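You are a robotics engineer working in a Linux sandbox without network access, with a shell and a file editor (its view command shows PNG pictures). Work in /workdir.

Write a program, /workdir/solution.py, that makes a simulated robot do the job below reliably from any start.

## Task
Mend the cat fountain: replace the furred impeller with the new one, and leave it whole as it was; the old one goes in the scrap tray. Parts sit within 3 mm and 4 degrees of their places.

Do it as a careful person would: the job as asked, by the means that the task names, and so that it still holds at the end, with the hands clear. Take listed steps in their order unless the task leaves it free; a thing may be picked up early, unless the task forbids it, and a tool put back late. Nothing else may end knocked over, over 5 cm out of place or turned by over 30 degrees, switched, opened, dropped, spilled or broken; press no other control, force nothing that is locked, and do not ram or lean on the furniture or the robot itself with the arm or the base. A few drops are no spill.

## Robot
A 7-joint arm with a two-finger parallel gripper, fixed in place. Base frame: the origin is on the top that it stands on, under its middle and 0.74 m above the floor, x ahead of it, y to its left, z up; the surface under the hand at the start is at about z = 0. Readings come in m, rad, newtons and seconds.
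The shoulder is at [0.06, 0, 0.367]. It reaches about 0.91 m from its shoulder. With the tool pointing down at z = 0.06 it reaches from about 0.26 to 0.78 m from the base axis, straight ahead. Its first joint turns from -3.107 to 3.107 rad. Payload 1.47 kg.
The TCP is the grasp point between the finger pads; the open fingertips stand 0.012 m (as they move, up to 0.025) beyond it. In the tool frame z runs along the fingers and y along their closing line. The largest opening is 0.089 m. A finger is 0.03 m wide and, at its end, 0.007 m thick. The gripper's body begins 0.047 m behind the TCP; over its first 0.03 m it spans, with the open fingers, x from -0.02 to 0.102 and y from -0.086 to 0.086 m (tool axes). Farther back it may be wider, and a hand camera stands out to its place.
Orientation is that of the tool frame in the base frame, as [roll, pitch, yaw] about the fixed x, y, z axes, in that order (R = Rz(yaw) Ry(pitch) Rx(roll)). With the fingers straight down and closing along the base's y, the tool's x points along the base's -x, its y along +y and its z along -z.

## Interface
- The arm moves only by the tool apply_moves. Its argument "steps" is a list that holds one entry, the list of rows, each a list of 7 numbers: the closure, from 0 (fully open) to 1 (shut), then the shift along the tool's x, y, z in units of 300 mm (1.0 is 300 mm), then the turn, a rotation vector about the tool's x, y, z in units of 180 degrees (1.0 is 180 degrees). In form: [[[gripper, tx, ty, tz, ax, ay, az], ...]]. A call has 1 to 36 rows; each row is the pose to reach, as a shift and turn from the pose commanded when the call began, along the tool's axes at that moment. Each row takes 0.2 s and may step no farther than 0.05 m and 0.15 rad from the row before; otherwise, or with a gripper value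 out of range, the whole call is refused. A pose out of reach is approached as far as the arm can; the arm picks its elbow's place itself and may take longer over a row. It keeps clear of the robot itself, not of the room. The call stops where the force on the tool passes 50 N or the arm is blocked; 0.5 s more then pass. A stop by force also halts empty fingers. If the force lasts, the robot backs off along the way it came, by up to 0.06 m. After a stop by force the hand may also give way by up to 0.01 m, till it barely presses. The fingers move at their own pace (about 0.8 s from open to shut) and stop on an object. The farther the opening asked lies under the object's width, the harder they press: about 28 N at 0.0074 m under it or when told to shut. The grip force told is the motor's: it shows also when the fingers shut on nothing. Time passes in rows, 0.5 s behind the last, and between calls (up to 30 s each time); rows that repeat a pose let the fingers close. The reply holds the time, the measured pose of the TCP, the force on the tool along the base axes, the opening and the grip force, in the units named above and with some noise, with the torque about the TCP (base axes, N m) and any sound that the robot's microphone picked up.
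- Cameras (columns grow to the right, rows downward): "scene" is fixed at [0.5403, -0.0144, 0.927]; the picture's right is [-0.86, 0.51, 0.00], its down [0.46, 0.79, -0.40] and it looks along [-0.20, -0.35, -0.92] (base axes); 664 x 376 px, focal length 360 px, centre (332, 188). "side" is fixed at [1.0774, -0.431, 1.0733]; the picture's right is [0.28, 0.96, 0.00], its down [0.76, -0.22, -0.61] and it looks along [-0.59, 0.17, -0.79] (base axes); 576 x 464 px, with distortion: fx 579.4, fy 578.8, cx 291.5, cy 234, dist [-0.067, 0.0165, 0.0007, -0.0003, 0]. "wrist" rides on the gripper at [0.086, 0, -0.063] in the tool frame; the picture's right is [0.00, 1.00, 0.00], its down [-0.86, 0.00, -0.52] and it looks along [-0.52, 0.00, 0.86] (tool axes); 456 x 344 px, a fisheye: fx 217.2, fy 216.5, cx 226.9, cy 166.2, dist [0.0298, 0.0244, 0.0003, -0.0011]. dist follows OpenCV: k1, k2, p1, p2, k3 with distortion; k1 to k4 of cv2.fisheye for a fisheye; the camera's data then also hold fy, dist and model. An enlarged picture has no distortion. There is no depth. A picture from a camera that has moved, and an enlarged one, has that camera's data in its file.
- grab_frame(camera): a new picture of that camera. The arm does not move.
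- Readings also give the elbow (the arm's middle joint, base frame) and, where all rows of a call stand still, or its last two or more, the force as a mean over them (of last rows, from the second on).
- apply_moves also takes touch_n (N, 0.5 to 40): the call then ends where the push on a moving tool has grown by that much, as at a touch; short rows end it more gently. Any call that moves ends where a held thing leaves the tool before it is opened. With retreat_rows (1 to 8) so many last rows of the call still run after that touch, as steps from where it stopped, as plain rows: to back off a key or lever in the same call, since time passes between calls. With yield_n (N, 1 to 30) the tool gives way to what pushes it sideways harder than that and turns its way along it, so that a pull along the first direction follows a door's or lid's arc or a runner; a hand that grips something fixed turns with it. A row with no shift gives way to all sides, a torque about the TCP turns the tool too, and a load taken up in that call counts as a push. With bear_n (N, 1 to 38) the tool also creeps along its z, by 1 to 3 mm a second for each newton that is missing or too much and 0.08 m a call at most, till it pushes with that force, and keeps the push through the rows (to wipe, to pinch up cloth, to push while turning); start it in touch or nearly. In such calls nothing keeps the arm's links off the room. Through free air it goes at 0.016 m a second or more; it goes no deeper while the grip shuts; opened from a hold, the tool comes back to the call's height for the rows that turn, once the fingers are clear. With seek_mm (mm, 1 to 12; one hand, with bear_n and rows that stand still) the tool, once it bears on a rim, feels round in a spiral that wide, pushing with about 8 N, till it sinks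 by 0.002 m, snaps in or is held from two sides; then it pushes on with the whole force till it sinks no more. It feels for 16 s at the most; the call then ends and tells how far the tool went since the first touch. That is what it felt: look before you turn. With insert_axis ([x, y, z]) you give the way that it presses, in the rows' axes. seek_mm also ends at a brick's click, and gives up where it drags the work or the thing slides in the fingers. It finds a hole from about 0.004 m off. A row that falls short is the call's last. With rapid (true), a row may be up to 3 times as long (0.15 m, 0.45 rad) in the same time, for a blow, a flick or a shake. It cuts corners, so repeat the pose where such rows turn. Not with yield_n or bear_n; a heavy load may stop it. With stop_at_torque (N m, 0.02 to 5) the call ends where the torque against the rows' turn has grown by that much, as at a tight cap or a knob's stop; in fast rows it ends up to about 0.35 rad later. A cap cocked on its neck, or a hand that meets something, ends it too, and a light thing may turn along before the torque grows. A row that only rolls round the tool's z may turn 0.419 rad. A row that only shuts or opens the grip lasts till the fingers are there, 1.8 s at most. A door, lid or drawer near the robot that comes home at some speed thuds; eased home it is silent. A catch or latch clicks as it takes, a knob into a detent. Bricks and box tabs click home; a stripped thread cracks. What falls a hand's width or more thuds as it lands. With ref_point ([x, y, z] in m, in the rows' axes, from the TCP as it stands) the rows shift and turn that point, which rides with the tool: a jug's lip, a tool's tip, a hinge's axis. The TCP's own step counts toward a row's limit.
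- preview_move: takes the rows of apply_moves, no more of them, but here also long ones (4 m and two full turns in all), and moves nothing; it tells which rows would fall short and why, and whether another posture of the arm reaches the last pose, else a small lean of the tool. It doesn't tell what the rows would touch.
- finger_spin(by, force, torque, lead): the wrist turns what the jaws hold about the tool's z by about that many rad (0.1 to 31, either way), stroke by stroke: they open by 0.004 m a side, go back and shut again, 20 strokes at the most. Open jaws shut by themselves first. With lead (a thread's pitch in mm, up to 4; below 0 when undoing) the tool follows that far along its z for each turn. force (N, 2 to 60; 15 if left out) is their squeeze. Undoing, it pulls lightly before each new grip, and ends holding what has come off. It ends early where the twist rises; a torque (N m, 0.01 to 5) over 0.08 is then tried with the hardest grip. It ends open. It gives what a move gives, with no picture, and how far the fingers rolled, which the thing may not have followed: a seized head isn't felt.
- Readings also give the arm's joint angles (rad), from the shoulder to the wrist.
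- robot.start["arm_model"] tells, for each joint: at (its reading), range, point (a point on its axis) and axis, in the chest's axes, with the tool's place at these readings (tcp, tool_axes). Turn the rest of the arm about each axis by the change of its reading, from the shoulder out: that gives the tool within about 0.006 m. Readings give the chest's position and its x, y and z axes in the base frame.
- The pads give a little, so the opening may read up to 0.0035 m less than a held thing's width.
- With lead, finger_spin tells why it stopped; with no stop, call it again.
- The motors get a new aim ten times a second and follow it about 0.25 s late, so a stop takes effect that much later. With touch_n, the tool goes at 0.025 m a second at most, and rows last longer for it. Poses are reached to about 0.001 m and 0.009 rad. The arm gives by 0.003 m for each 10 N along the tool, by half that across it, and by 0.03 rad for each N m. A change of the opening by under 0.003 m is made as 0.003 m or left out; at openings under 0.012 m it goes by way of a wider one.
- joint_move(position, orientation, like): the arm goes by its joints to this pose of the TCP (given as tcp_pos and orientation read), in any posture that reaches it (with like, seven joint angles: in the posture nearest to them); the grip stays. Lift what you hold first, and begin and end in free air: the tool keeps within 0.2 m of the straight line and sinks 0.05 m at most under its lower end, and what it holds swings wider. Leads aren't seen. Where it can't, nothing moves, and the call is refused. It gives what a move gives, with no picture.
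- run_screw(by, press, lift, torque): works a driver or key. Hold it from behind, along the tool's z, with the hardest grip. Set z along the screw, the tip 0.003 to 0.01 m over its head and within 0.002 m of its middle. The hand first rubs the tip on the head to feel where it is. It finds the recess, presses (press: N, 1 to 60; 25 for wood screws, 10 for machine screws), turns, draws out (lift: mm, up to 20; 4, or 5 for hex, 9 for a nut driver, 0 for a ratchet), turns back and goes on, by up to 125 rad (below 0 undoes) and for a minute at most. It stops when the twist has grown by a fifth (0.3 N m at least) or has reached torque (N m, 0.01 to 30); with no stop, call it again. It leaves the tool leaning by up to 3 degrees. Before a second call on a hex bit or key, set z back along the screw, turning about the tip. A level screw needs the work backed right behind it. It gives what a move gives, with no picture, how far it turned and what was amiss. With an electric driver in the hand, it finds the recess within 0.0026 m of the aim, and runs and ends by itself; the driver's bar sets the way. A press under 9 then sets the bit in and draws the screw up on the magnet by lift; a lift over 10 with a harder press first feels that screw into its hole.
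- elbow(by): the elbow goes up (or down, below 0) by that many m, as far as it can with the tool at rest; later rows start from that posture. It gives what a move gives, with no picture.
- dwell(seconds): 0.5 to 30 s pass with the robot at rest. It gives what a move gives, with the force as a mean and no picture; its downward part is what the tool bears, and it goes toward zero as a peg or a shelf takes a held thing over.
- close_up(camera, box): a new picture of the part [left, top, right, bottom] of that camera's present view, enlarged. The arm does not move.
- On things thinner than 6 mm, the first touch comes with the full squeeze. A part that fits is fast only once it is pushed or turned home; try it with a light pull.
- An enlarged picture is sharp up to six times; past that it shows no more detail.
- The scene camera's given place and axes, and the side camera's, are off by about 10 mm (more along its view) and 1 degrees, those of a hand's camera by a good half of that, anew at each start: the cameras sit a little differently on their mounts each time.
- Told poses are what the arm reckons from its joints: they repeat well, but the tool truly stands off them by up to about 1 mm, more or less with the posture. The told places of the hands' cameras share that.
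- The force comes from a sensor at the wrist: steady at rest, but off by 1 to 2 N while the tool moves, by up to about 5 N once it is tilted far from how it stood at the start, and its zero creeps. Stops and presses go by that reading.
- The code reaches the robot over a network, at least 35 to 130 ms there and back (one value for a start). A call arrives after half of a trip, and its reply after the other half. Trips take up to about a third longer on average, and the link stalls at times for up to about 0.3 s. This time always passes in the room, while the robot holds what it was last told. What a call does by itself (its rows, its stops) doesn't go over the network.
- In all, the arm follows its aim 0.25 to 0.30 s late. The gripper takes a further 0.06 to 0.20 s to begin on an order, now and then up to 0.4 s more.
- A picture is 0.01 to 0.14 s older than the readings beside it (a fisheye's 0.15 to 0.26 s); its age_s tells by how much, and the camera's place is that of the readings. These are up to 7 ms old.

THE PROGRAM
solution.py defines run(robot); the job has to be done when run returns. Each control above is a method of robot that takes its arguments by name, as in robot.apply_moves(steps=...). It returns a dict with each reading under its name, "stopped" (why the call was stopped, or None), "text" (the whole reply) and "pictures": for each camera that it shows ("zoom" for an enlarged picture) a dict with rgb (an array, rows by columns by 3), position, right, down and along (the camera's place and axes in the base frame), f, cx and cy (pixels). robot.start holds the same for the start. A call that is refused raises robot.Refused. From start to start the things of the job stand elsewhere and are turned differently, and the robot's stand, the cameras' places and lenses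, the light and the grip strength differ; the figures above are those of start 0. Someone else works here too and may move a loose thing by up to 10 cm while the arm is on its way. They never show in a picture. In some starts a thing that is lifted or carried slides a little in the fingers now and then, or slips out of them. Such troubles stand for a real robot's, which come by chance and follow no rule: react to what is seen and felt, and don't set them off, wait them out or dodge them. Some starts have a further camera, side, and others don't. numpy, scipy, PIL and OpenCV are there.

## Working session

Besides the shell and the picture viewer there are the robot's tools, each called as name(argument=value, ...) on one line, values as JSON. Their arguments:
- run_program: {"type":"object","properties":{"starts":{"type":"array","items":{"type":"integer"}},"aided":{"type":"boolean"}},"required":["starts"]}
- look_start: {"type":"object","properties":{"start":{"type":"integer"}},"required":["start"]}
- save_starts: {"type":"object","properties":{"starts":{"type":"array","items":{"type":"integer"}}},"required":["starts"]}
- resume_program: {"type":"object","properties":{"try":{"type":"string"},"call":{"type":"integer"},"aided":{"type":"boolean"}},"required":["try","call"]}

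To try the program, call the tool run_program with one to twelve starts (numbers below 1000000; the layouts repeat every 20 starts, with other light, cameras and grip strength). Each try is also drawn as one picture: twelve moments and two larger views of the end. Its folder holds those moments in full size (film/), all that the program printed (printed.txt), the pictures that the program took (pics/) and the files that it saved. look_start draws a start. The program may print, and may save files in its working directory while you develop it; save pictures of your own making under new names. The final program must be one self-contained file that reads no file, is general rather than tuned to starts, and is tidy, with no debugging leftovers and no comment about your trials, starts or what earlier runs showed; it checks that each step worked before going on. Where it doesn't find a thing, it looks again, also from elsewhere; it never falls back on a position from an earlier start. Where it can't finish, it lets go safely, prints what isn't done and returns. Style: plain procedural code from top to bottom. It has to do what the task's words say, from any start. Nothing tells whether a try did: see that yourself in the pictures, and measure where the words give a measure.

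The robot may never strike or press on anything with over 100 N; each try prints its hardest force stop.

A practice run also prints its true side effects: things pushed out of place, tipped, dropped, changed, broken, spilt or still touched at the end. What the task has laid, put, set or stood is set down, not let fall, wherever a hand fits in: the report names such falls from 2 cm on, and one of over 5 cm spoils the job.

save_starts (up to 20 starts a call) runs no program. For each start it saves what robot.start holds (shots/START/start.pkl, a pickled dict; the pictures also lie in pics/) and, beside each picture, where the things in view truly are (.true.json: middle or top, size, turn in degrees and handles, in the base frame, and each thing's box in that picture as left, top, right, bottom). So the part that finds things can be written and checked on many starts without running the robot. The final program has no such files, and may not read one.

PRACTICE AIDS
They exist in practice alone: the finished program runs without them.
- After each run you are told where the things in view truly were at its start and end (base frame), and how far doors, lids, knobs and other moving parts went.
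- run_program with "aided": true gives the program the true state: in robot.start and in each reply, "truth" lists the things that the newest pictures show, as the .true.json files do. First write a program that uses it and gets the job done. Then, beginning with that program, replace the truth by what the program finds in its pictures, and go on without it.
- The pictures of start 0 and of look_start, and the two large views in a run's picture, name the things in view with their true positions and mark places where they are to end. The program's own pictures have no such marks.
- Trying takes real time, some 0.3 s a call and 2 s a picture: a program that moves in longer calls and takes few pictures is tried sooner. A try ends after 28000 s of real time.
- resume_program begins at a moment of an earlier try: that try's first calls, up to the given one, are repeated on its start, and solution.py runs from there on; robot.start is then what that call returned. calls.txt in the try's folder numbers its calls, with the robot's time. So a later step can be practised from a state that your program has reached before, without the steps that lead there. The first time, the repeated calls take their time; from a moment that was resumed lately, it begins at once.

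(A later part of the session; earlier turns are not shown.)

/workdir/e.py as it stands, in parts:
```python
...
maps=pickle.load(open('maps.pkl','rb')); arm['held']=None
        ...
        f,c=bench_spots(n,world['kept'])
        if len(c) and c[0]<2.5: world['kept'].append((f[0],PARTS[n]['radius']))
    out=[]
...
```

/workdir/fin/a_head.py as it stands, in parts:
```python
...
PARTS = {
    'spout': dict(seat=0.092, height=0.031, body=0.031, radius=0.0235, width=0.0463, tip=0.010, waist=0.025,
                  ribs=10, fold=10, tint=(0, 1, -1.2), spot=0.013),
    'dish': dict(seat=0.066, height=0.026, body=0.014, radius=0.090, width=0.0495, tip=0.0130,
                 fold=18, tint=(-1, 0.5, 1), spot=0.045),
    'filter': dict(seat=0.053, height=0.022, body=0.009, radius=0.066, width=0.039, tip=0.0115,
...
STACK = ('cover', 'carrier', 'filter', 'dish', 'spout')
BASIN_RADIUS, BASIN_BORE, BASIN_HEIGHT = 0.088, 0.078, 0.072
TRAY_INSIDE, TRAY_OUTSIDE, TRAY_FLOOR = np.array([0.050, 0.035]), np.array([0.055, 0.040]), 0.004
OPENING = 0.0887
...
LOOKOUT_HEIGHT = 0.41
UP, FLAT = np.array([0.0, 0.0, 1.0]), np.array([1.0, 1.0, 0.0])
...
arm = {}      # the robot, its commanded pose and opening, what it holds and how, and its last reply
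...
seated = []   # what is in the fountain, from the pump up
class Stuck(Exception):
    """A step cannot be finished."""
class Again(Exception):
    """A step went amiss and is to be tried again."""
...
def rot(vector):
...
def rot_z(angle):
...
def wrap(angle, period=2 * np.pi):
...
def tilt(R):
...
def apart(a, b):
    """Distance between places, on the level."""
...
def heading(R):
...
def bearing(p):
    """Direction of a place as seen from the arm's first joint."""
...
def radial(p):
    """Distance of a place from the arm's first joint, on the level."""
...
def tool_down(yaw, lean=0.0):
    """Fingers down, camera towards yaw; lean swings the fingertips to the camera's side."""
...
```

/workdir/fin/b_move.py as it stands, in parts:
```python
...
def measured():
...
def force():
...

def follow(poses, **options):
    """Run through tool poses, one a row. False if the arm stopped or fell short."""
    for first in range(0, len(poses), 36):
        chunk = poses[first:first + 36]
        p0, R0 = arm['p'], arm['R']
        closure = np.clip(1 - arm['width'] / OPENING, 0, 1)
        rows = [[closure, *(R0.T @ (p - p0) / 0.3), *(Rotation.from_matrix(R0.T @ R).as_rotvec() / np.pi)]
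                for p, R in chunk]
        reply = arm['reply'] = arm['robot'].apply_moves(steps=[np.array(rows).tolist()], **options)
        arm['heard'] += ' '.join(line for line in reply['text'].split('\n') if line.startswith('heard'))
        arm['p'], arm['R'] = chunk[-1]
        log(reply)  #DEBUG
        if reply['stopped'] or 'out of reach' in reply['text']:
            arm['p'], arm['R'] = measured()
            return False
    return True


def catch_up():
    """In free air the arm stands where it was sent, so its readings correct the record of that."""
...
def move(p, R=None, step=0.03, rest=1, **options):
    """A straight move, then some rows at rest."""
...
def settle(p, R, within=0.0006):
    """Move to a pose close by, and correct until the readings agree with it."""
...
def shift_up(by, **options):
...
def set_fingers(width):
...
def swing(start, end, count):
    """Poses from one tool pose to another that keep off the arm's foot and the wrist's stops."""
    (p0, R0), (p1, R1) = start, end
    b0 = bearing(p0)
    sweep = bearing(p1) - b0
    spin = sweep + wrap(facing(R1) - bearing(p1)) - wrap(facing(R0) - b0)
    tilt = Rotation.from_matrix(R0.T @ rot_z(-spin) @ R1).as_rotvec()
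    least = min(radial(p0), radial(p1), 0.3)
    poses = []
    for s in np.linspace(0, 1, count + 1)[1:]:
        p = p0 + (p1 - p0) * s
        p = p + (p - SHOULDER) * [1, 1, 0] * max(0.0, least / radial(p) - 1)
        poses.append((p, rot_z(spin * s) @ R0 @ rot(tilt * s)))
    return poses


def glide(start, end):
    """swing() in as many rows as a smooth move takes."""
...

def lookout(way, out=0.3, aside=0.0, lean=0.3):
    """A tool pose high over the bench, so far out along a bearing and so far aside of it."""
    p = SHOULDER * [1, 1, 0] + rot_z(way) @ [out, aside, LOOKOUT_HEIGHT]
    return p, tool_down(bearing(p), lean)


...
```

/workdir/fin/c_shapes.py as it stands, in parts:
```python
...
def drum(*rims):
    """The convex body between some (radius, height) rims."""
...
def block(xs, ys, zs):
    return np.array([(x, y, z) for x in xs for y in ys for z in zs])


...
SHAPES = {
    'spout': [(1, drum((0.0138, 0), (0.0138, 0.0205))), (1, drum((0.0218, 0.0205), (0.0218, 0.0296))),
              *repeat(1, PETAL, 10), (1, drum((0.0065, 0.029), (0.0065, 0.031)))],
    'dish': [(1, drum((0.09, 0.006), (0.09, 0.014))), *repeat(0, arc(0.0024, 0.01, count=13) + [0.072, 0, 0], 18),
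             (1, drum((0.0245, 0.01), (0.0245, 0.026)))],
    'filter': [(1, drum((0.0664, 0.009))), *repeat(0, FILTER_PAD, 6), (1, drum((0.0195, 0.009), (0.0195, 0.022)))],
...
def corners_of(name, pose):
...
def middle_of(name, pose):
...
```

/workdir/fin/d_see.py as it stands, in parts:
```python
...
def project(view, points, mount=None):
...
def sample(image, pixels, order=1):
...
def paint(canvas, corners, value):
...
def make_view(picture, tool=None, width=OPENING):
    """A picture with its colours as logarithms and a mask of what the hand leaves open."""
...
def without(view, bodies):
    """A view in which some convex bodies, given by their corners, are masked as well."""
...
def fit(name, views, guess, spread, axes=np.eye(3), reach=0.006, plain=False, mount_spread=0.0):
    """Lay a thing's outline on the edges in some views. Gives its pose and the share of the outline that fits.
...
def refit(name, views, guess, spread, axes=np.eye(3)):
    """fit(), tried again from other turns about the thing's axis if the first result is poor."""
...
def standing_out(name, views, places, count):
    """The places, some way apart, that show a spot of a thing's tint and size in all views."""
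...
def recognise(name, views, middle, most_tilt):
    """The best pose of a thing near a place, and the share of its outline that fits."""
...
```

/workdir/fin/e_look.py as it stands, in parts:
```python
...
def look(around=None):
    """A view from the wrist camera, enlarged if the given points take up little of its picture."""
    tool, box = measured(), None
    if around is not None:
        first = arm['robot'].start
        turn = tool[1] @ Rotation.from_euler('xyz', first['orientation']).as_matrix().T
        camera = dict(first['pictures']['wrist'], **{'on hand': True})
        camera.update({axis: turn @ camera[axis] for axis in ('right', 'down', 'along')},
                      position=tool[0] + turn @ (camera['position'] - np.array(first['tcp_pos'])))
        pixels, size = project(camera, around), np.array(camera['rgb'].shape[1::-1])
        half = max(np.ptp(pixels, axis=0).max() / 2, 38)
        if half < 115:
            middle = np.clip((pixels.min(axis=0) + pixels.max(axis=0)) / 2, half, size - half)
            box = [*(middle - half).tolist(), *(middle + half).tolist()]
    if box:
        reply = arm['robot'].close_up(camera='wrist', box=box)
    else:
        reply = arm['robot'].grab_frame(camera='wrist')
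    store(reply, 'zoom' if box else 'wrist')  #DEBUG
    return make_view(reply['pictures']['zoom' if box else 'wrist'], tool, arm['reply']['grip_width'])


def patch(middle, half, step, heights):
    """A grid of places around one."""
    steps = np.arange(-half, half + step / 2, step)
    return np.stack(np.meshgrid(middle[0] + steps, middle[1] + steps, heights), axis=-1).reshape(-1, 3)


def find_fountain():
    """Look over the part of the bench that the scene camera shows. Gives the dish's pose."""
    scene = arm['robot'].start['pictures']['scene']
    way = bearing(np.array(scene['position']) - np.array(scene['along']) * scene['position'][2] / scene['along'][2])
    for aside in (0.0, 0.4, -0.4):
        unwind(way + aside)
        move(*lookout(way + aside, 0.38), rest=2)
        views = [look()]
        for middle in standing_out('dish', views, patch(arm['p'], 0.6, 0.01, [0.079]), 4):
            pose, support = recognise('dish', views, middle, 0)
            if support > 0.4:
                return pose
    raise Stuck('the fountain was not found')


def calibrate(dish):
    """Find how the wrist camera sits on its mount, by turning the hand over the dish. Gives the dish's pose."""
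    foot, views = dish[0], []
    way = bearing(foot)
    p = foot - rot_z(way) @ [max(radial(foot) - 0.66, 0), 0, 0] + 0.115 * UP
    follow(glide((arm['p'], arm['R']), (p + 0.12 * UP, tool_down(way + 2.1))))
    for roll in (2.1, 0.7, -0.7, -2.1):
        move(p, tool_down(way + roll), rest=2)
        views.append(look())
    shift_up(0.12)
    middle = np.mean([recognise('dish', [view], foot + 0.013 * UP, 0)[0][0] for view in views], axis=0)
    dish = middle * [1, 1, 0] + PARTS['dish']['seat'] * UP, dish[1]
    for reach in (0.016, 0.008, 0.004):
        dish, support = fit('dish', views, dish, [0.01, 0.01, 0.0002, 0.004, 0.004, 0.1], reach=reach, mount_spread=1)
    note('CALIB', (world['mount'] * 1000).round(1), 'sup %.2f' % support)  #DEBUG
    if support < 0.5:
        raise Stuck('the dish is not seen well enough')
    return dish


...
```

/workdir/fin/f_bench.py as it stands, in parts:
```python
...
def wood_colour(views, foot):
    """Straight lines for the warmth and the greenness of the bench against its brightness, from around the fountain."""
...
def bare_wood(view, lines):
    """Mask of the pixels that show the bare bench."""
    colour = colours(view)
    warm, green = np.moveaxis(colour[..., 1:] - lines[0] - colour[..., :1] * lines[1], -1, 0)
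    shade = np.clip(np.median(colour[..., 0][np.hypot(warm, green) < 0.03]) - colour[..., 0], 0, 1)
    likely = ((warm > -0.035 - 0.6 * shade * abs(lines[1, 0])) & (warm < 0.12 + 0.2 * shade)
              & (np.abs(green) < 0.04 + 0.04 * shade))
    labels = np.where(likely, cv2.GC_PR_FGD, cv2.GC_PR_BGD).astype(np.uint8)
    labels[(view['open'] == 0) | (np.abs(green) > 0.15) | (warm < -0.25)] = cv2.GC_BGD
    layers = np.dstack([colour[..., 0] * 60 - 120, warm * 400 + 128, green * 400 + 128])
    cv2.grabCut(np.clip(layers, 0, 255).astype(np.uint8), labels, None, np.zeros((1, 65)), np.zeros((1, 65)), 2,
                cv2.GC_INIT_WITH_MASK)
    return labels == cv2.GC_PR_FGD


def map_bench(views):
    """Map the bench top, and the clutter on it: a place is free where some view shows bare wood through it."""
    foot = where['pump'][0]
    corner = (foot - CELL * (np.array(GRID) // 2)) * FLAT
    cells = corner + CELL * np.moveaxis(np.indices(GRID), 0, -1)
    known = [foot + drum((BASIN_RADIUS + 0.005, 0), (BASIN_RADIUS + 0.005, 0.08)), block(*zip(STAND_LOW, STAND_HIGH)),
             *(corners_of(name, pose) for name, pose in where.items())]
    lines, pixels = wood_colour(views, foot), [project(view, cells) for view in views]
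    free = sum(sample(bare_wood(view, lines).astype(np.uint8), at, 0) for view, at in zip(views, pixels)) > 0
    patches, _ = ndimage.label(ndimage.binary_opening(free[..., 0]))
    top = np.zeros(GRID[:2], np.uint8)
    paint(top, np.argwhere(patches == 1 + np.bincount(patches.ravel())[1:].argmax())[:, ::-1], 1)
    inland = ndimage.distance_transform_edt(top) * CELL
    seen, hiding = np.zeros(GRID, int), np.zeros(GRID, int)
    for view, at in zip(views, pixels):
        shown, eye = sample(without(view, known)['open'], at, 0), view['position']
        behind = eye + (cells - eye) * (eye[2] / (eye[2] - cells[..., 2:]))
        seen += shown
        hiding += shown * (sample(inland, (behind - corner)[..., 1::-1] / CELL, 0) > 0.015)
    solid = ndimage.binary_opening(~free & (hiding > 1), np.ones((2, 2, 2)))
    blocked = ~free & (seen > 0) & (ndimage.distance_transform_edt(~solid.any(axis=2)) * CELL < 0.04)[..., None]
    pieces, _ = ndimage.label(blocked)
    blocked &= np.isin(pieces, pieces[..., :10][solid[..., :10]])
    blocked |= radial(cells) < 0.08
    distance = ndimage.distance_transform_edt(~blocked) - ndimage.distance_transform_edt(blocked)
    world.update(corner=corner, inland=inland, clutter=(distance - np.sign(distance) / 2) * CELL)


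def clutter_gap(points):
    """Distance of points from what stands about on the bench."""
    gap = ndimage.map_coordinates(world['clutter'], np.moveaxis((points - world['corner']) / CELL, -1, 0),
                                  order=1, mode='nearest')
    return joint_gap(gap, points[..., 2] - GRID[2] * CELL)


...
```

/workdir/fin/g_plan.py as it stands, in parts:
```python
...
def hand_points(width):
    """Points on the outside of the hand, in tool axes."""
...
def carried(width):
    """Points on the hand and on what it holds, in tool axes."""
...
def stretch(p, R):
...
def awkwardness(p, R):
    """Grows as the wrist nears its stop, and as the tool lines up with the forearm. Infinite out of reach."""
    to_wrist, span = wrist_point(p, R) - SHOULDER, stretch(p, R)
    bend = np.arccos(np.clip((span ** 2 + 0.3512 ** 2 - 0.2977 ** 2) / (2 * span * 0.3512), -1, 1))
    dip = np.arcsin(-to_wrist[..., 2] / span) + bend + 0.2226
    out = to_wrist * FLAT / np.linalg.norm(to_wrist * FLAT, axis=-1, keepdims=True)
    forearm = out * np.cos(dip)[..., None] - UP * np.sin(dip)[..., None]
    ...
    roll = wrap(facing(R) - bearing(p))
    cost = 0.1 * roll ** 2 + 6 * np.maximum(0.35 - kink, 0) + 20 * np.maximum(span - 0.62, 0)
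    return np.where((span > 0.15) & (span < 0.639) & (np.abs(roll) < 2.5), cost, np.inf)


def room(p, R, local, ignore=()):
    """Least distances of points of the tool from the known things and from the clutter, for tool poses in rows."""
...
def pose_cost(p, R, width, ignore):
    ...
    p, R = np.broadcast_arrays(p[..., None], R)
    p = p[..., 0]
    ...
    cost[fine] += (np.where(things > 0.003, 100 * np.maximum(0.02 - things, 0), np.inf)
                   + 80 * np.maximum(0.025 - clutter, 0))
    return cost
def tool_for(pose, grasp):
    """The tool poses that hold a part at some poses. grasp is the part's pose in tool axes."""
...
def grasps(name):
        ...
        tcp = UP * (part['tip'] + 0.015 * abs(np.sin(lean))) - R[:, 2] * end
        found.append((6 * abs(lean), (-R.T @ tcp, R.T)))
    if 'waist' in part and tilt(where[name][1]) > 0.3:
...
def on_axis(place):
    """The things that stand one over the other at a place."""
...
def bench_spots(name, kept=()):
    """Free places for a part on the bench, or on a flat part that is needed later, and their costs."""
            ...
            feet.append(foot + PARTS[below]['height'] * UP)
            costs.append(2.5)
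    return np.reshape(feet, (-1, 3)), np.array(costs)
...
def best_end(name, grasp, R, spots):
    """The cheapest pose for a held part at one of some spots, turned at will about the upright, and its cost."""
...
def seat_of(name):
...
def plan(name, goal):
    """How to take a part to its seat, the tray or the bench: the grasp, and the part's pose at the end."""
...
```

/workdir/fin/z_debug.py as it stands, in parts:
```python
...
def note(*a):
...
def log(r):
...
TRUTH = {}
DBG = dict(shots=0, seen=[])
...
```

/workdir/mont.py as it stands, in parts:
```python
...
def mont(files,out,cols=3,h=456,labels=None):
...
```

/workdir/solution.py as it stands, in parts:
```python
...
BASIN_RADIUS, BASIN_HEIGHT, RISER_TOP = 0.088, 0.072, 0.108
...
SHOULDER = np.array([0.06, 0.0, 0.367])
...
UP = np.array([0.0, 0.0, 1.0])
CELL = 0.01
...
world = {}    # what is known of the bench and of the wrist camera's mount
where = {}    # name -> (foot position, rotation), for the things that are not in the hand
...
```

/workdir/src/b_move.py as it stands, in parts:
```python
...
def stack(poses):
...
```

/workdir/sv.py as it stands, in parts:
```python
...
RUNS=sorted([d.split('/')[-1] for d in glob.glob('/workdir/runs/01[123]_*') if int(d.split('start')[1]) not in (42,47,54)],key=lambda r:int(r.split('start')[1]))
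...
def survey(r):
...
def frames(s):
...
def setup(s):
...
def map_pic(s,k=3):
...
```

```bash
cd /workdir; python - <<'E'
s=open('fin/f_bench.py').read()
a=s.index('def map_bench'); b=s.index('def clutter_gap')
s=s[:a]+'''def leaflet_face(views, points):
    """The leaning plane through some points on which the views show the same print: its normal and offset."""
    prints = []
    for view in views:
        pixels, grey = project(view, points), view['log'][..., 1]
        detail = np.tanh(8 * (cv2.GaussianBlur(grey, (0, 0), 2.5) - cv2.GaussianBlur(grey, (0, 0), 7)))
        prints.append(sample(detail, pixels) * sample(view['open'], pixels, 0))
    agreement = np.sum(prints, axis=0) ** 2 - np.sum(np.square(prints), axis=0)
    best = (-np.inf, None, None)
    for way, lean, _ in block(np.arange(0, 2 * np.pi, 0.025), np.arange(0.3, 0.7, 0.05), [0]):
        normal = np.array([np.cos(way) * np.cos(lean), np.sin(way) * np.cos(lean), np.sin(lean)])
        votes = np.convolve(np.bincount(((points @ normal + 2) / 0.004).astype(int), agreement), np.ones(3), 'same')
        if votes.max() > best[0]:
            best = (votes.max(), normal, (votes.argmax() + 0.5) * 0.004 - 2)
    return best[1:]


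def map_bench(views):
    """Map the bench top, and the clutter on it: a place is free where some view shows bare wood through it."""
    foot = where['pump'][0]
    corner = (foot - CELL * (np.array(GRID) // 2)) * FLAT
    cells = corner + CELL * np.moveaxis(np.indices(GRID), 0, -1)
    known = [foot + drum((BASIN_RADIUS + 0.005, 0), (BASIN_RADIUS + 0.005, 0.08)),
             block(*zip(STAND_LOW - 0.01, STAND_HIGH + 0.01)), SHOULDER * FLAT + drum((0.06, 0), (0.06, 0.3)),
             *(corners_of(name, pose) for name, pose in where.items())]
    lines, pixels = wood_colour(views, foot), [project(view, cells) for view in views]
    free = sum(sample(bare_wood(view, lines), at, 0) for view, at in zip(views, pixels)) > 0
    patches, _ = ndimage.label(ndimage.binary_opening(free[..., 0]))
    top = np.zeros(GRID[:2], np.uint8)
    paint(top, np.argwhere(patches == 1 + np.bincount(patches.ravel())[1:].argmax())[:, ::-1], 1)
    inland = ndimage.distance_transform_edt(top) * CELL

    # Things stand where they hide the bench top from two views or more.
    seen, hiding = np.zeros(GRID, int), np.zeros(GRID, int)
    for view, at in zip(views, pixels):
        shown, eye = sample(without(view, known)['open'], at, 0), view['position']
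        behind = eye + (cells - eye) * (eye[2] / (eye[2] - cells[..., 2:]))
        seen += shown
        hiding += shown * (sample(inland, (behind - corner)[..., 1::-1] / CELL, 0) > 0.015)
    solid = ndimage.binary_opening(~free & (hiding > 1), np.ones((2, 2, 2)))
    blocked = ~free & (seen > 0) & (ndimage.distance_transform_edt(~solid.any(axis=2)) * CELL < 0.04)[..., None]
    pieces, _ = ndimage.label(blocked)
    blocked &= np.isin(pieces, pieces[..., :10][solid[..., :10]])

    # The largest of them is the leaflet, which leans back; all else blocks the room under it too.
    largest = pieces == 1 + np.bincount(pieces[solid], minlength=2)[1:].argmax()
    normal, offset = leaflet_face(views, cells[largest])
    ahead, along = cells @ normal - offset, cells @ np.cross(normal, UP) / np.linalg.norm(normal[:2])
    ends = np.percentile(along[largest & (np.abs(ahead) < CELL) & (np.abs(cells[..., 2] - 0.06) < 0.04)], [1, 99])
    beyond = np.maximum(ends[0] - along, along - ends[1])
    blocked &= ~((beyond < 0.08) & (ahead < 0.2) & largest & ((ahead > 0) | (beyond > 0.02)))
    blocked = np.logical_or.accumulate(blocked[..., ::-1], axis=2)[..., ::-1]
    blocked |= ((beyond < CELL) & (ahead < 0.005) & (ahead > -0.2)) | (radial(cells) < 0.08)
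    distance = ndimage.distance_transform_edt(~blocked) - ndimage.distance_transform_edt(blocked)
    world.update(corner=corner, inland=inland, clutter=(distance - np.sign(distance) / 2) * CELL)
    world['face'] = normal, offset, ends  #DEBUG


'''+s[b:]
s=s.replace("    return labels == cv2.GC_PR_FGD\n","    return cv2.erode(np.uint8(labels == cv2.GC_PR_FGD), np.ones((3, 3), np.uint8))\n")
open('fin/f_bench.py','w').write(s)
s=open('fin/g_plan.py').read()
s=s.replace("found.append((6 * abs(lean), (-R.T @ tcp, R.T)))","found.append((6 * abs(lean) + 8 * max(abs(lean) - 0.2, 0), (-R.T @ tcp, R.T)))")
s=s.replace("6 * np.maximum(0.35 - kink, 0)","5 * np.maximum(0.35 - kink, 0)").replace("costs.append(2.5)","costs.append(1.6)").replace("80 * np.maximum(0.025 - clutter, 0)","80 * np.maximum(0.03 - clutter, 0)")
open('fin/g_plan.py','w').write(s)
E
cp e.py t_plan.py; sed -i 's/c\[0\]<2.5/c[0]<1.6/' t_plan.py
cat > t_map.py <<'E'
import os,time; os.environ['VIS']='a_head c_shapes d_see f_bench'
from sv import *
ims=[]; maps={}
for k,r in enumerate(RUNS):
    S,W=survey(r); setup(S[-1]); t=time.time(); map_bench(W); ims.append(map_pic(S[-1],2)); maps[r]=dict(world)
    b,tc,Rt,c,Rl=frames(S[-1]); n,o,e=world['face']; al=np.cross(n,UP)/np.linalg.norm(n[:2])
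    print(r[-2:],'yaw %.3f lean %.2f foot %.3f'%(np.arcsin(n@Rl[:,0]/np.linalg.norm(n[:2])),np.arcsin(n[2]),(o-n@c)/(n@Rl[:,1])),(e-c@al).round(2),end='\n' if k%2 else ' | ')
pickle.dump(maps,open('maps.pkl','wb'))
print(time.time()-t)
mont(ims,'v1.png',6,220,[r[-2:] for r in RUNS])
E
python t_map.py; python t_plan.py
```

```text
40 yaw 0.008 lean 0.50 foot 0.096 [-0.21  0.21] | 41 yaw 0.000 lean 0.50 foot 0.097 [-0.2   0.21]
43 yaw -0.005 lean 0.50 foot 0.096 [-0.21  0.21] | 44 yaw 0.030 lean 0.50 foot 0.093 [-0.21  0.21]
45 yaw -0.033 lean 0.45 foot 0.085 [-0.21  0.19] | 46 yaw 0.000 lean 0.50 foot 0.094 [-0.21  0.21]
48 yaw -0.016 lean 0.50 foot 0.095 [-0.2   0.21] | 49 yaw 0.023 lean 0.50 foot 0.093 [-0.21  0.21]
50 yaw 0.008 lean 0.50 foot 0.093 [-0.21  0.21] | 51 yaw -0.009 lean 0.50 foot 0.095 [-0.21  0.21]
52 yaw 0.023 lean 0.50 foot 0.088 [-0.21  0.21] | 53 yaw 0.035 lean 0.50 foot 0.095 [-0.21  0.21]
55 yaw 0.016 lean 0.50 foot 0.096 [-0.2   0.21] | 56 yaw 0.011 lean 0.50 foot 0.096 [-0.21  0.21]
57 yaw -0.012 lean 0.50 foot 0.094 [-0.21  0.21] | 58 yaw -0.022 lean 0.50 foot 0.096 [-0.21  0.21]
59 yaw 0.010 lean 0.50 foot 0.093 [-0.21  0.21] | 2.6788456439971924
40 3s dish>b L0.1 | filter>b L0.1 | carrie>b L0.1 pile | old im>t L0.2 | carrie>s L0.1 | filter>s L0.1 | dish>s L0.1
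41 2s dish>b L0.1 | carrie>b pile | new im>s L0.2 | dish>s L0.1
43 2s filter>b L0.1 | carrie>b pile | cover>b L0.1 | old im>t L0.2 | new im>s L0.3 | cover>s L0.1 | filter>s L0.1
44 3s spout>b far0.30 | carrie>b pile | cover>b L0.1 | old im>t L0.1 | new im>s L0.1 | cover>s L0.1
45 3s dish>b L0.1 | carrie>b pile | old im>t L0.2 | new im>s L0.3 | dish>s L0.1
46 3s spout>b L0.2 | carrie>b pile | old im>t L0.3 | new im>s L0.1 | spout>s L0.2
48 3s dish>b L0.1 | filter>b L0.2 | carrie>b L0.1 pile | old im>t L0.3 | carrie>s L0.1 | filter>s L0.2 | dish>s L0.1
49 3s carrie>b pile | cover>b far0.38 | old im>t L0.2 | new im>s L0.2
50 3s dish>b L0.1 far0.41 | filter>b L0.1 far0.53 | carrie>b L0.1 pile far0.41 | new im>s L0.1 | carrie>s L0.1 | filter>s L0.1 | dish>s L0.1
51 3s spout>b L0.1 | carrie>b pile | cover>b L0.1 | old im>t L0.2 | cover>s L0.1 | spout>s L0.1
52 3s carrie>b pile | old im>t L0.1 | new im>s L0.1
53 4s spout>b L0.1 | dish>b L0.1 | filter>b pile | carrie>b pile | dish>s L0.1 | spout>s L0.1
55 3s filter>b pile | carrie>b pile | old im>t L0.2
56 2s dish>b L0.2 | carrie>b gap[100  16  15] pile | old im>t L0.1 | carrie>s gap[13 98 83] | filter>s L0.1 | dish>s L0.2
57 4s dish>b L0.1 far0.54 | carrie>b pile | old im>t L0.1 | new im>s L0.3 | dish>s L0.1
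58 2s filter>b pile | carrie>b pile | old im>t L0.2 | new im>s L0.2
59 3s dish>b far0.54 | carrie>b L0.1 | new im>s L0.2 | carrie>s L0.1
```

View /workdir/v1.png

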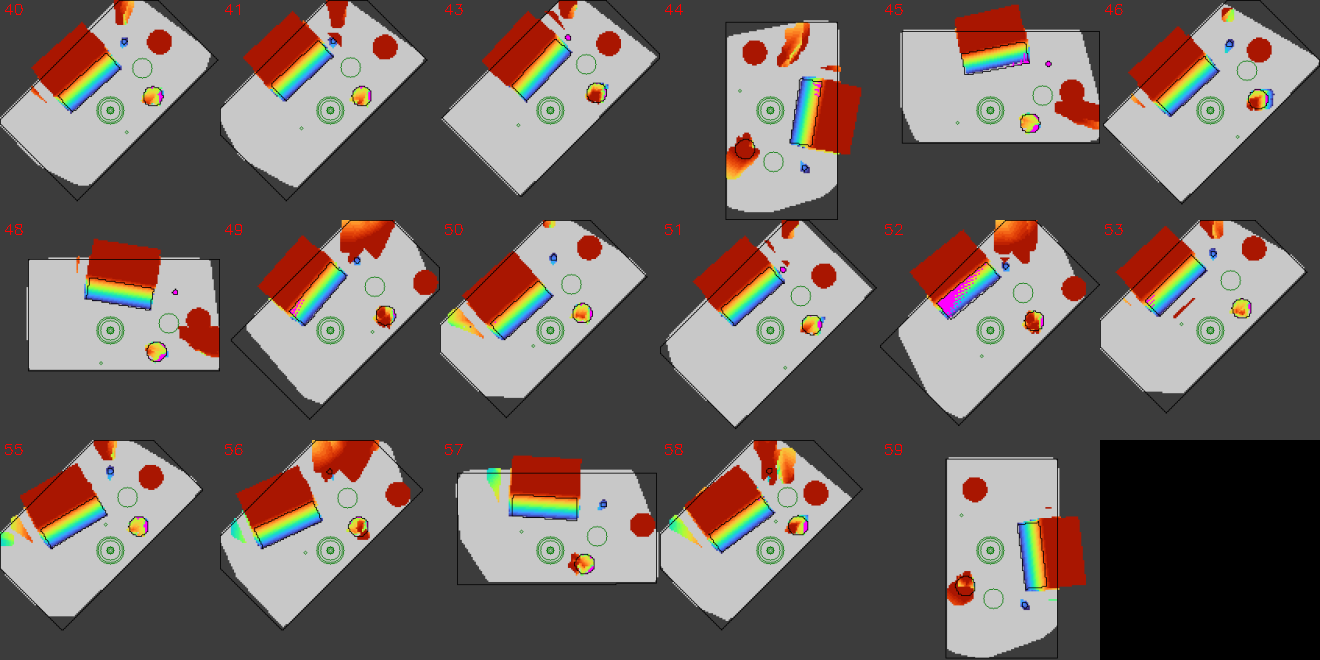

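```bash
cd /workdir; python - <<'E'
s=open('fin/f_bench.py').read()
a=s.index("    pieces, _ = ndimage.label(blocked)\n    blocked &= np.isin"); b=s.index("    distance = ndimage.distance_transform_edt(~blocked)")
s=s[:a]+'''
    # The largest of them is the leaflet, which leans back towards the wall.
    pieces, _ = ndimage.label(blocked)
    largest = pieces == 1 + np.bincount(pieces[solid], minlength=2)[1:].argmax()
    normal, offset = leaflet_face(views, cells[largest])
    ahead, along = cells @ normal - offset, cells @ np.cross(normal, UP) / np.linalg.norm(normal[:2])
    ends = np.percentile(along[largest & (np.abs(ahead) < CELL) & (np.abs(cells[..., 2] - 0.06) < 0.04)], [1, 99])
    beyond = np.maximum(ends[0] - along, along - ends[1])
    blocked &= ~(largest & (beyond < 0.08) & (ahead < 0.2))

    # What else reaches down to the bench blocks all the room under it.
    pieces, _ = ndimage.label(blocked)
    blocked &= np.isin(pieces, pieces[..., :10][solid[..., :10]])
    blocked = np.logical_or.accumulate(blocked[..., ::-1], axis=2)[..., ::-1]
    blocked |= (beyond < CELL) & (ahead < 0.005) & (ahead > -0.2)
    blocked |= ((inland == 0) & (ahead[..., 0] < -0.1))[..., None] | (radial(cells) < 0.08)
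'''+s[b:]
open('fin/f_bench.py','w').write(s)

s=open('fin/b_move.py').read()
s=s.replace("* [1, 1, 0]","* FLAT")
a=s.index('def lookout')
s=s[:a]+'''def sweep_to(p, R):
    path = glide((arm['p'], arm['R']), (p, R))
    return follow(path + path[-1:] * 2)


def lookout(way, out=0.3, aside=0.0, lean=0.3):
    """A tool pose high over the bench, so far out along a bearing and so far aside of it."""
    p = SHOULDER * FLAT + rot_z(way) @ [out, aside, LOOKOUT_HEIGHT]
    return p, tool_down(bearing(p), lean)


def rise():
    if arm['p'][2] < LOOKOUT_HEIGHT - 0.01:
        outward = (arm['p'] - SHOULDER) * FLAT / radial(arm['p'])
        shift_up(min(0.1, LOOKOUT_HEIGHT - arm['p'][2]), rest=0)
        move(arm['p'] * FLAT + LOOKOUT_HEIGHT * UP - outward * max(radial(arm['p']) - 0.55, 0))


def twisted():
    joints = arm['reply']['joint angles']
    return abs(joints[2]) > 1.5 or abs(joints[4]) > 1.8


def untwist(way):
    """Go to the lookout on a bearing and bring the arm into its plain posture there."""
    rise()
    move(arm['p'], rot_z(np.clip(arm['reply']['joint angles'][6], -0.4, 0.4)) @ arm['R'], rest=0)
    p, R = lookout(way, 0.4)
    if sweep_to(p, R) and not twisted():
        return
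    try:
        arm['reply'] = arm['robot'].joint_move(
            position=p.tolist(), orientation=Rotation.from_matrix(R).as_euler('xyz').tolist(),
            like=[float(way), -0.1, 0, 1.6, 0, 1.1, 0])
        log(arm['reply'])  #DEBUG
    except arm['robot'].Refused:
        note('REFUSED')  #DEBUG
        return
    arm['p'], arm['R'] = measured()
    move(p, R, rest=2)
'''
s=s.replace("        arm['heard'] += ' '.join(line for line in reply['text'].split('\\n') if line.startswith('heard'))\n","")
s=s.replace('''def follow(''','''def heard(sound):
    return any(line.startswith('heard') and sound in line for line in arm['reply']['text'].split('\\n'))


def follow(''')
open('fin/b_move.py','w').write(s)

open('fin/g_plan.py','a').write('''

def travel(p, R, width=None):
    """Go up as far as needed, across, and down to a tool pose."""
    start, local, routes = (arm['p'], arm['R']), carried(max(arm['width'], width or 0)), []
    for level in np.arange(min(start[0][2], p[2]), 0.45, 0.01):
        a, b = ((place * FLAT + max(place[2], level) * UP, turn) for place, turn in (start, (p, R)))
        places, turns = map(np.array, zip(a, *swing(a, b, 30)))
        ground = places[:, 2] + (turns[:, 2] @ local.T).min(axis=1)
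        from_ends = np.minimum(apart(places, a[0]), apart(places, b[0]))
        short = 0.0
        for gap, wanted in zip([*room(places, turns, local), ground], (0.016, 0.03, 0.016)):
            ends = np.maximum(min(gap[0], gap[-1]) - 0.002, 0.005)
            short += max(np.max(np.minimum(wanted, ends + from_ends) - gap), 0.0)
        if stretch(places, turns).max() < 0.646 or not routes:
            routes.append((round(short, 3), level, a, b))
        if short < 0.0005:
            break
    short, level, a, b = min(routes, key=lambda route: route[:2])
    note('travel level %.3f short %.3f' % (level, short))  #DEBUG
    fine = a[0][2] < start[0][2] + 0.001 or move(a[0], rest=0)
    arm['width'] = width or arm['width']
    if b[0][2] < p[2] + 0.001:
        fine = fine and sweep_to(p, R)
    else:
        fine = fine and follow(glide(a, b)) and move(p, rest=2)
    if not fine:
        raise Again('the arm did not get through')
    catch_up()
''')

s=open('fin/e_look.py').read()
a=s.index('def patch')
head=s[:a].replace('''    return make_view(reply['pictures']['zoom' if box else 'wrist'], tool, arm['reply']['grip_width'])
''','''    return make_view(reply['pictures']['zoom' if box else 'wrist'], tool, arm['reply']['grip_width'])
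''')
open('fin/h_look.py','w').write(head+'''def patch(middle, half, step, heights):
    """A grid of places around one."""
    steps = np.arange(-half, half + step / 2, step)
    return block(middle[0] + steps, middle[1] + steps, heights)


def overview(foot):
    """Views of the bench from high up around the fountain."""
    way, out, views = bearing(foot), min(radial(foot), 0.55), []
    rise()
    for place in ((out, -0.15, 0.4), (out + 0.02, 0.0, 0.45), (out, 0.15, 0.4),
                  (0.3, 0.15, 0.2), (0.26, 0.0, 0.1), (0.3, -0.15, 0.2)):
        sweep_to(*lookout(way, *place))
        views.append(look())
    return views


def find_fountain():
    """Look over the part of the bench that the scene camera shows. Gives the dish's pose."""
    scene = arm['robot'].start['pictures']['scene']
    way = bearing(np.array(scene['position']) - np.array(scene['along']) * scene['position'][2] / scene['along'][2])
    for aside in (0.0, 0.4, -0.4):
        untwist(way + aside)
        views = [look()]
        for middle in standing_out('dish', views, patch(arm['p'], 0.6, 0.01, [0.079]), 4):
            pose, support = recognise('dish', views, middle, 0)
            note('fountain', pose[0].round(3), 'sup %.2f' % support)  #DEBUG
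            if support > 0.4:
                return pose
    raise Stuck('the fountain was not found')


def survey():
    """Find the fountain, and from it how the wrist camera sits on its mount. Gives views of the bench."""
    for _ in range(3):
        world['mount'] = np.zeros(6)
        foot, R = find_fountain()
        way, near = bearing(foot), []
        p = foot - rot_z(way) @ [max(radial(foot) - 0.66, 0), 0, 0] + 0.115 * UP
        sweep_to(p + 0.12 * UP, tool_down(way + 2.1))
        for roll in (2.1, 0.7, -0.7, -2.1):
            move(p, tool_down(way + roll), rest=2)
            near.append(look())
        far = overview(foot)
        middle = np.median([recognise('dish', [view], foot + 0.013 * UP, 0)[0][0] for view in near], axis=0)
        dish, spread = (middle * FLAT + PARTS['dish']['seat'] * UP, R), [0.01, 0.01, 0.0002, 0.004, 0.004, 0.1]
        for views, reach in ((near, 0.016), (near, 0.008), (near + far, 0.006), (near + far, 0.004)):
            dish, support = fit('dish', views, dish, spread, reach=reach, mount_spread=1)
        note('CALIB', (world['mount'] * 1000).round(1), 'sup %.2f' % support, off('dish', dish))  #DEBUG
        if support > 0.5:
            seated[:] = ['pump', 'old impeller', *STACK]
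            where.update({name: (dish[0] * FLAT + PARTS[name]['seat'] * UP, rot_z(heading(dish[1]))) for name in seated})
            return far
    raise Stuck('the fountain is not seen well enough')


def views_of(place, size):
    """Two views of a place, near enough for a thing of that size."""
    way, out, views = bearing(place), np.clip(radial(place), 0.3, 0.62), []
    for roll in (-0.7, 0.7):
        R = rot_z(way) @ rot([0, -np.clip(2.5 * (radial(place) - out), -0.3, 0.45), 0]) @ tool_down(roll)
        p = SHOULDER * FLAT + rot_z(way) @ [out, 0, place[2] + 0.08 + size]
        while p[2] < LOOKOUT_HEIGHT - 0.1 and min(room(p, R, hand_points(OPENING))) < 0.03:
            p = p + 0.02 * UP
        travel(p, R, OPENING)
        views.append(look(place + block(*[(-size - 0.012, size + 0.012)] * 3)))
    return views


def record(name, pose):
    """Note where a thing is. A seated part that is still level and at its height tells where the fountain is."""
    foot, R = pose
    if name in seated and abs(foot[2] - PARTS[name]['seat']) < 0.004 and tilt(R) < 0.1:
        shift = (foot - seat_of(name)) * FLAT
        if name in ('pump', 'cover') or np.linalg.norm(shift) > 0.002:
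            where.update({other: (where[other][0] + shift, where[other][1]) for other in seated if other in where})
    elif name in seated:
        seated.remove(name)
    where[name] = pose


def search(name, views=None):
    """Find a thing anywhere on the bench, however it lies."""
    part, fountain = PARTS[name], where['pump'][0]
    last = middle_of(name, where[name]) if name in where else fountain
    standing = name in ('pump', 'tray')
    most_tilt = 0 if standing else np.pi if 'waist' in part else 1.3
    for attempt in range(3):
        wide = views is not None or attempt > 0
        views = views or (overview(fountain) if attempt else views_of(last * FLAT, 0.13))
        heights = [part['height'] / 2] if standing else part['height'] / 2 + np.arange(0, 0.1, 0.012)
        best = (None, 0.0)
        for middle in standing_out(name, views, patch(last, 0.55 if wide else 0.25, 0.005, heights), 4):
            close = views_of(middle, part['radius'] + 0.01)
            around = patch(middle, 0.02, 0.002, [middle[2]] if standing else middle[2] + np.arange(-8, 9) * 0.003)
            for place in standing_out(name, close, around[around[:, 2] > 0.004], 1):
                best = max(best, recognise(name, close, place, most_tilt), key=lambda result: result[1])
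            note('search', name, middle.round(3), 'best %.2f' % best[1], best[0] and off(name, best[0]))  #DEBUG
            if best[1] > 0.6:
                break
        if best[1] > 0.42:
            return record(name, best[0])
        views = None
    raise Stuck(f'the {name} was not found')


def in_the_way(name):
    """The bodies that hide some of a thing: what the hand holds, and what stands on it."""
    p, R = measured()
    poses = {other: where[other] for other in on_axis(where[name][0])
             if where[other][0][2] > where[name][0][2] + 0.005 and name != 'tray'}
    if arm['held']:
        poses[arm['held']] = p + R @ arm['grasp'][0], R @ arm['grasp'][1]
    return [pose[0] + corners @ pose[1].T for other, pose in poses.items() for _, corners in SHAPES[other]]


def confirm(name, view=None):
    """Measure a thing where it is thought to be. Gives how far off it was."""
    foot, R = where[name]
    view = without(view or look(surroundings(name, where[name])), in_the_way(name))
    spread = [0.008, 0.008, 0.0004, 0.01, 0.01, 0.3] if tilt(R) < 0.1 else [0.002, 0.002, 0.002, 0.05, 0.05, 0.1]
    pose, support = refit(name, [view], (foot, R), spread, R)
    note('confirm', name, 'sup %.2f' % support, 'moved', ((pose[0] - foot) * 1000).round(1), off(name, pose))  #DEBUG
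    if support < 0.35:
        raise Again(name)
    record(name, pose)
    return np.linalg.norm(middle_of(name, pose) - middle_of(name, (foot, R)))


def surroundings(name, pose):
    """Points around a thing, with a margin."""
    corners = corners_of(name, pose)[::5]
    return np.vstack([corners + shift for shift in 0.01 * np.vstack([np.eye(3), -np.eye(3)])])
''')
import os; os.remove('fin/e_look.py'); os.remove('fin/run_survey.py')
s=open('fin/c_shapes.py').read()
s=s.replace("    return np.array([(x, y, z) for x in xs for y in ys for z in zs])","    return np.stack(np.meshgrid(xs, ys, zs, indexing='ij'), axis=-1).reshape(-1, 3).astype(float)")
open('fin/c_shapes.py','w').write(s)
E
cat > fin/i_job.py <<'E'


# ---------------------------------------------------------------- handling

def top_near(place):
    """Height of the highest thing that a part at a place has to be lifted off or lowered onto."""
    tops = [corners_of(name, pose)[:, 2].max() for name, pose in where.items()
            if apart(pose[0], place) < PARTS[name]['radius'] + 0.02]
    return max(tops + [BASIN_HEIGHT if apart(place, where['pump'][0]) < BASIN_RADIUS + 0.03 else 0.0])


def over(p, R, place, local):
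    """A place straight over p at which some points of the tool clear what stands at a place."""
    return p + UP * max(top_near(place) + 0.012 - (p + local @ R.T)[:, 2].min(), 0.0)


def holding():
    return arm['held'] and arm['reply']['grip_width'] > arm['width'] + 0.004


def held_pose():
    p, R = measured()
    return p + R @ arm['grasp'][0], R @ arm['grasp'][1]


def let_go():
    """Open the fingers and lift them clear."""
    name = arm['held']
    where[name], arm['held'] = held_pose(), None
    set_fingers(PARTS[name]['width'] + 0.016)
    back = arm['p'] - 0.03 * arm['R'][:, 2]
    move(back, rest=0)
    move(over(back, arm['R'], where[name][0], hand_points(arm['width'])), rest=2)


def approach(name, goal):
    """Bring the open fingers around a part. Gives the pose that it is to end in, and the goal it can go to."""
    width = PARTS[name]['width'] + 0.02
    for _ in range(4):
        choice = plan(name, goal)
        if goal != 'bench' and (not choice or (tilt(-choice[0][1]) > 0.25 and name not in world['regrasped'])):
            world['regrasped'].add(name)
            goal, choice = 'bench', plan(name, 'bench')
        if not choice:
            raise Stuck(f'there is no way to move the {name}')
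        (grasp, end), before = choice, where[name]
        p, R = tool_for(before, grasp)
        travel(over(p - 0.03 * R[:, 2], R, before[0], hand_points(width)), R, width)
        shift = confirm(name)
        turn = before[1].T @ where[name][1]
        if shift < 0.006 and tilt(turn) < 0.1 and (abs(heading(turn)) < 0.1 or 'ribs' not in PARTS[name]):
            break
    waist = np.array([0, 0, PARTS[name].get('waist', 0.0)])
    p = p + where[name][0] + where[name][1] @ waist - before[0] - before[1] @ waist
    if not (move(p - 0.03 * R[:, 2], R, touch_n=4, rest=0) and move(p - 0.002 * R[:, 2], R, touch_n=4, rest=0)):
        shift_up(0.05)
        raise Again(name)
    settle(p, R)
    return (end[0], end[1] if goal == 'seat' else end[1] @ rot_z(heading(turn))), goal


def pick_up(name):
    """Grip the part between the fingers and lift it clear."""
    part, place = PARTS[name], where[name][0]
    try:
        if confirm(name) > 0.005:
            raise Again(name)
    except Again:
        move(over(arm['p'] + 0.03 * UP, arm['R'], place, hand_points(arm['width'])), touch_n=5)
        raise
    set_fingers(part['width'] - 0.012)
    p, R = measured()
    foot, turn = where.pop(name)
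    waist = R.T @ (foot + turn[:, 2] * part.get('waist', 0.0) - p)
    arm.update(held=name, grasp=(R.T @ (foot - p) - [0, waist[1], 0], R.T @ turn))
    if not holding() or abs(arm['reply']['grip_width'] - part['width']) > 0.005:
        let_go()
        raise Again(name)
    if name in seated:
        world['yaw'].setdefault(name, heading(turn))
        seated.remove(name)
        for _ in range(8 if name == 'cover' else 0):
            if not shift_up(0.001, rest=2) or heard('pop'):
                break
    if not move(over(arm['p'] + 0.015 * UP, R, place, carried(arm['width'])), touch_n=8) and holding():
        move(p, step=0.01, touch_n=8)
        let_go()
        raise Again(name)


def check_grasp(view):
    """See how the part sits between the fingers now."""
    name, (p, R) = arm['held'], measured()
    guess = held_pose()
    waist = PARTS[name].get('waist', PARTS[name]['tip'])
    pose, support = refit(name, [view], guess, [0.003, 0.0005, 0.003, 0.02, 0.1, 0.1], R if tilt(-arm['grasp'][1]) < 0.6 else guess[1])
    note('in hand', name, 'sup %.2f' % support, 'slid', (R.T @ (middle_of(name, pose) - middle_of(name, guess)) * 1000).round(1), np.degrees(R.T @ Rotation.from_matrix(pose[1] @ guess[1].T).as_rotvec()).round(1), off(name, pose))  #DEBUG
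    if support > 0.35:
        arm['grasp'] = R.T @ (pose[0] - p), R.T @ pose[1]


def lower(p, slow):
    """Go down till the part touches. Gives how far over p that was."""
    if move(p + 0.005 * UP, touch_n=4, step=0.004 if slow else 0.03, rest=0):
        move(p - 0.012 * UP, touch_n=2.5, step=0.0012)
    return measured()[0][2] - p[2]


def press(newtons, **options):
    follow([(arm['p'], arm['R'])] * 5, bear_n=newtons, insert_axis=(-arm['R'][2]).tolist(), **options)
    arm['p'], arm['R'] = measured()


def ease_off():
    """Back off till the hand hardly pushes."""
    for _ in range(8):
        push = force()
        if np.linalg.norm(push) < 2.5:
            break
        move(arm['p'] + push * [0.0001, 0.0001, 0.0003], rest=2)


def snap_home():
    """Press the cover on, harder and harder, till it snaps."""
    for newtons in (8, 14, 20, 26, 32, 38):
        press(newtons)
        if heard('snap'):
            ease_off()
            return True
    ease_off()
    return False


def put_down(end, goal):
    """Carry the held part over its place, lower it till it rests there, and let go."""
    name = arm['held']
    base = {'tray': 'tray', 'seat': {'new impeller': 'pump', 'cover': 'pump', 'spout': 'dish'}.get(name)}.get(goal)
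    local = base and where[base][1].T @ (end[0] - where[base][0])
    p, R = tool_for(end, arm['grasp'])
    travel(over(p + 0.012 * UP, R, end[0], carried(arm['width'])), R)
    for _ in range(3 if goal == 'seat' else 2):
        if not holding():
            break
        view = look(np.vstack([surroundings(name, held_pose()), surroundings(base, where[base]) if base else end[0]]))
        check_grasp(view)
        if base:
            confirm(base, view)
        if goal != 'bench':
            end = seat_of(name) if goal == 'seat' else where[base][0] + where[base][1] @ local, end[1]
        p, R = tool_for(end, arm['grasp'])
        hover = over(p + 0.012 * UP, R, end[0], carried(arm['width']))
        settle(hover, R)
        gap = lower(p, goal == 'seat')
        if goal == 'seat' and 0.004 < gap and holding():
            note('SEEK from %.4f' % gap)  #DEBUG
            press(8, seek_mm=3)
            ease_off()
            gap = measured()[0][2] - p[2]
        note('SET', name, goal, '%.4f' % gap)  #DEBUG
        if holding() and abs(gap) < (0.004 if goal == 'seat' else 0.008) and ((name, goal) != ('cover', 'seat') or snap_home()):
            let_go()
            where[name] = end
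            if goal == 'seat':
                seated.append(name)
            return
        move(hover, step=0.01, rest=2)
    raise Again(base or name)


def put_aside():
    """Set the held part down wherever there is room for it."""
    name, R = arm['held'], held_pose()[1]
    level = rot([0.0, np.copysign(1.4, 1), 0.0]) if tilt(R) > 0.8 else np.eye(3)
    if tilt(R) > 0.8:
        level = R
    _, end = best_end(name, arm['grasp'], level, bench_spots(name))
    if end is None:
        raise Stuck(f'there is no room for the {name}')
    put_down(end, 'bench')


def arrived(name, goal):
    foot, R = where[name]
    if goal == 'seat':
        return name in seated
    if goal == 'tray':
        across = (middle_of(name, where[name]) - where['tray'][0]) @ where['tray'][1]
        return np.all(np.abs(across) < [*(TRAY_INSIDE - 0.004), 0.024])
    piled = any(abs(where[other][0][2] + PARTS[other]['height'] - foot[2]) < 0.003 for other in on_axis(foot))
    return tilt(R) < 0.1 and apart(foot, where['pump'][0]) > BASIN_RADIUS and (foot[2] < 0.004 or piled)


def recover(name, trouble):
    """After a mishap: empty the hand, and find again the part and whatever else was not where it should be."""
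    if holding():
        put_aside()
    if arm['held']:
        where[name], arm['held'] = held_pose(), None
    if trouble not in PARTS:
        untwist(bearing(where['pump'][0]))
    if trouble in PARTS and trouble != name:
        search(trouble)
    else:
        search(name)


def bring(name, goal):
    """Take a part to the bench, the tray or its seat, and see that it is there."""
    trouble = None
    for _ in range(10):
        try:
            if trouble:
                recover(name, trouble)
                trouble = None
            if arrived(name, goal):
                return
            if twisted():
                untwist(bearing(where['pump'][0]))
            end, next_goal = approach(name, goal)
            pick_up(name)
            if not holding():
                raise Again(name)
            put_down(end, next_goal)
            confirm(name)
        except Again as mishap:
            trouble = name if arm['held'] and not holding() else str(mishap)
            note('AGAIN', name, goal, trouble)  #DEBUG
    raise Stuck(f'the {name} does not get to the {goal}')


def run(robot):
    arm.update(robot=robot, reply=robot.start, width=OPENING, held=None)
    arm['p'], arm['R'] = measured()
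    world.update(yaw={}, kept=[], regrasped=set())
    where.clear()
    steps = [*((name, 'bench') for name in STACK[::-1]), ('old impeller', 'tray'),
             *((name, 'seat') for name in ('new impeller', *STACK))]
    try:
        views = survey()
        map_bench(views)
        search('tray', views)
        search('new impeller', views)
        map_bench(views)
        for name in ('dish', 'filter'):
            feet, costs = bench_spots(name, world['kept'])
            world['kept'] += [(foot, PARTS[name]['radius']) for foot in feet[:1]]
        while steps:
            bring(*steps[0])
            note('DONE', *steps[0], off(steps[0][0], where[steps[0][0]]))  #DEBUG
            world['kept'] = []
            world['yaw']['new impeller'] = world['yaw'].get('old impeller')
            steps.pop(0)
    except (Stuck, Again) as reason:
        print(f'Stopped: {reason}. Not done:', ', '.join(f'{name} to the {goal}' for name, goal in steps))
    rise()
    finish()  #DEBUG
E
cat >> fin/z_debug.py <<'E'


def off(name, pose):
    key = {'pump': 'basin', 'tray': 'scrap tray'}.get(name, name)
    if key not in TRUTH: return ''
    t = TRUTH[key]; c = middle_of(name, pose) - t['centre']
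    if name == 'pump': c[2] = pose[0][2]
    fold = PARTS[name].get('ribs', PARTS[name]['fold'])
    y = np.degrees(wrap(heading(pose[1]) - np.radians(t['yaw'] + 18 * (name == 'spout')), 2 * np.pi / max(fold, 1))) if fold else 0
    return 'ERR%s [%.1f %.1f %.1f] yaw %.0f tilt %.0f/%s' % ('' if key in DBG['seen'] else '?', *(c * 1000), y, np.degrees(tilt(pose[1])), t.get('tilt'))


def finish():
    import pickle
    pickle.dump(dict(world), open('world.pkl', 'wb'))
    L = open('log.txt').read()
    print('t %.0f' % arm['reply']['t'], {k: L.count(k) for k in ('AGAIN', 'SEEK', 'left the tool', 'search', 'REFUSED') if k in L})
E
cat > build.sh <<'E'
#!/bin/bash
cd /workdir/fin; cat a_head.py b_move.py c_shapes.py d_see.py f_bench.py g_plan.py h_look.py i_job.py z_debug.py $1 > ../solution.py; cd ..; python -m pyflakes solution.py 2>/dev/null; python -c "import solution"
E
cat > lg.sh <<'E'
#!/bin/bash
# usage: lg.sh START [pattern]
d=$(ls -d /workdir/runs/*_start$1 | tail -1); grep -v '^   \.' $d/log.txt | grep -E "${2:-.}" | sed 's/  */ /g' | cut -c1-${W:-170}
E
chmod +x build.sh lg.sh; ./build.sh; wc -l solution.py
```

```text
1385 solution.py
```

run_program(starts=[42], aided=true)

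```text
start 42: the program ran to its end; ended at 418 s after 275 calls; force stops 0; side effects: none; picture: runs/014_start42/film.png
truly, at the start (base frame, m): fountain basin middle [0.173, -0.491, 0.036], turned 59.0 degrees; new impeller middle [0.204, -0.655, 0.014], turned -109.0 degrees; drinking dish middle [0.173, -0.491, 0.079], turned 59.0 degrees; flower spout middle [0.173, -0.491, 0.108], turned 59.0 degrees; scrap tray inside top [0.08, -0.19, 0.004], turned -90.0 degrees; jade cutting middle [0.26, -0.27, 0.094], turned -73.0 degrees; scrap tray middle [0.08, -0.19, 0.011], turned 90.0 degrees; cedar ring middle [-0.12, -0.15, 0.008], turned 179.0 degrees; cat fountain leaflet middle [-0.121, -0.576, 0.133], turned 96.0 degrees
truly, at the end (base frame, m): fountain basin middle [0.173, -0.491, 0.036], turned 59.0 degrees; new impeller middle [0.204, -0.655, 0.014], turned -109.0 degrees; filter carrier middle [0.094, -0.693, 0.063], turned 48.0 degrees; carbon filter middle [0.094, -0.693, 0.037], turned 47.0 degrees; drinking dish middle [0.093, -0.692, 0.013], turned 48.0 degrees; flower spout middle [0.294, -0.613, 0.016], turned 56.0 degrees; pump cover middle [0.033, -0.432, 0.045], turned 48.0 degrees; furred impeller middle [0.08, -0.203, 0.018], turned 30.0 degrees; scrap tray inside top [0.08, -0.19, 0.004], turned -90.0 degrees; jade cutting middle [0.26, -0.27, 0.094], turned -73.0 degrees; scrap tray middle [0.08, -0.19, 0.011], turned 90.0 degrees
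Stopped: the old impeller was not found. Not done: old impeller to the tray, new impeller to the seat, cover to the seat, carrier to the seat, filter to the seat, dish to the seat, spout to the seat
t 418 {'AGAIN': 1, 'search': 14}
```

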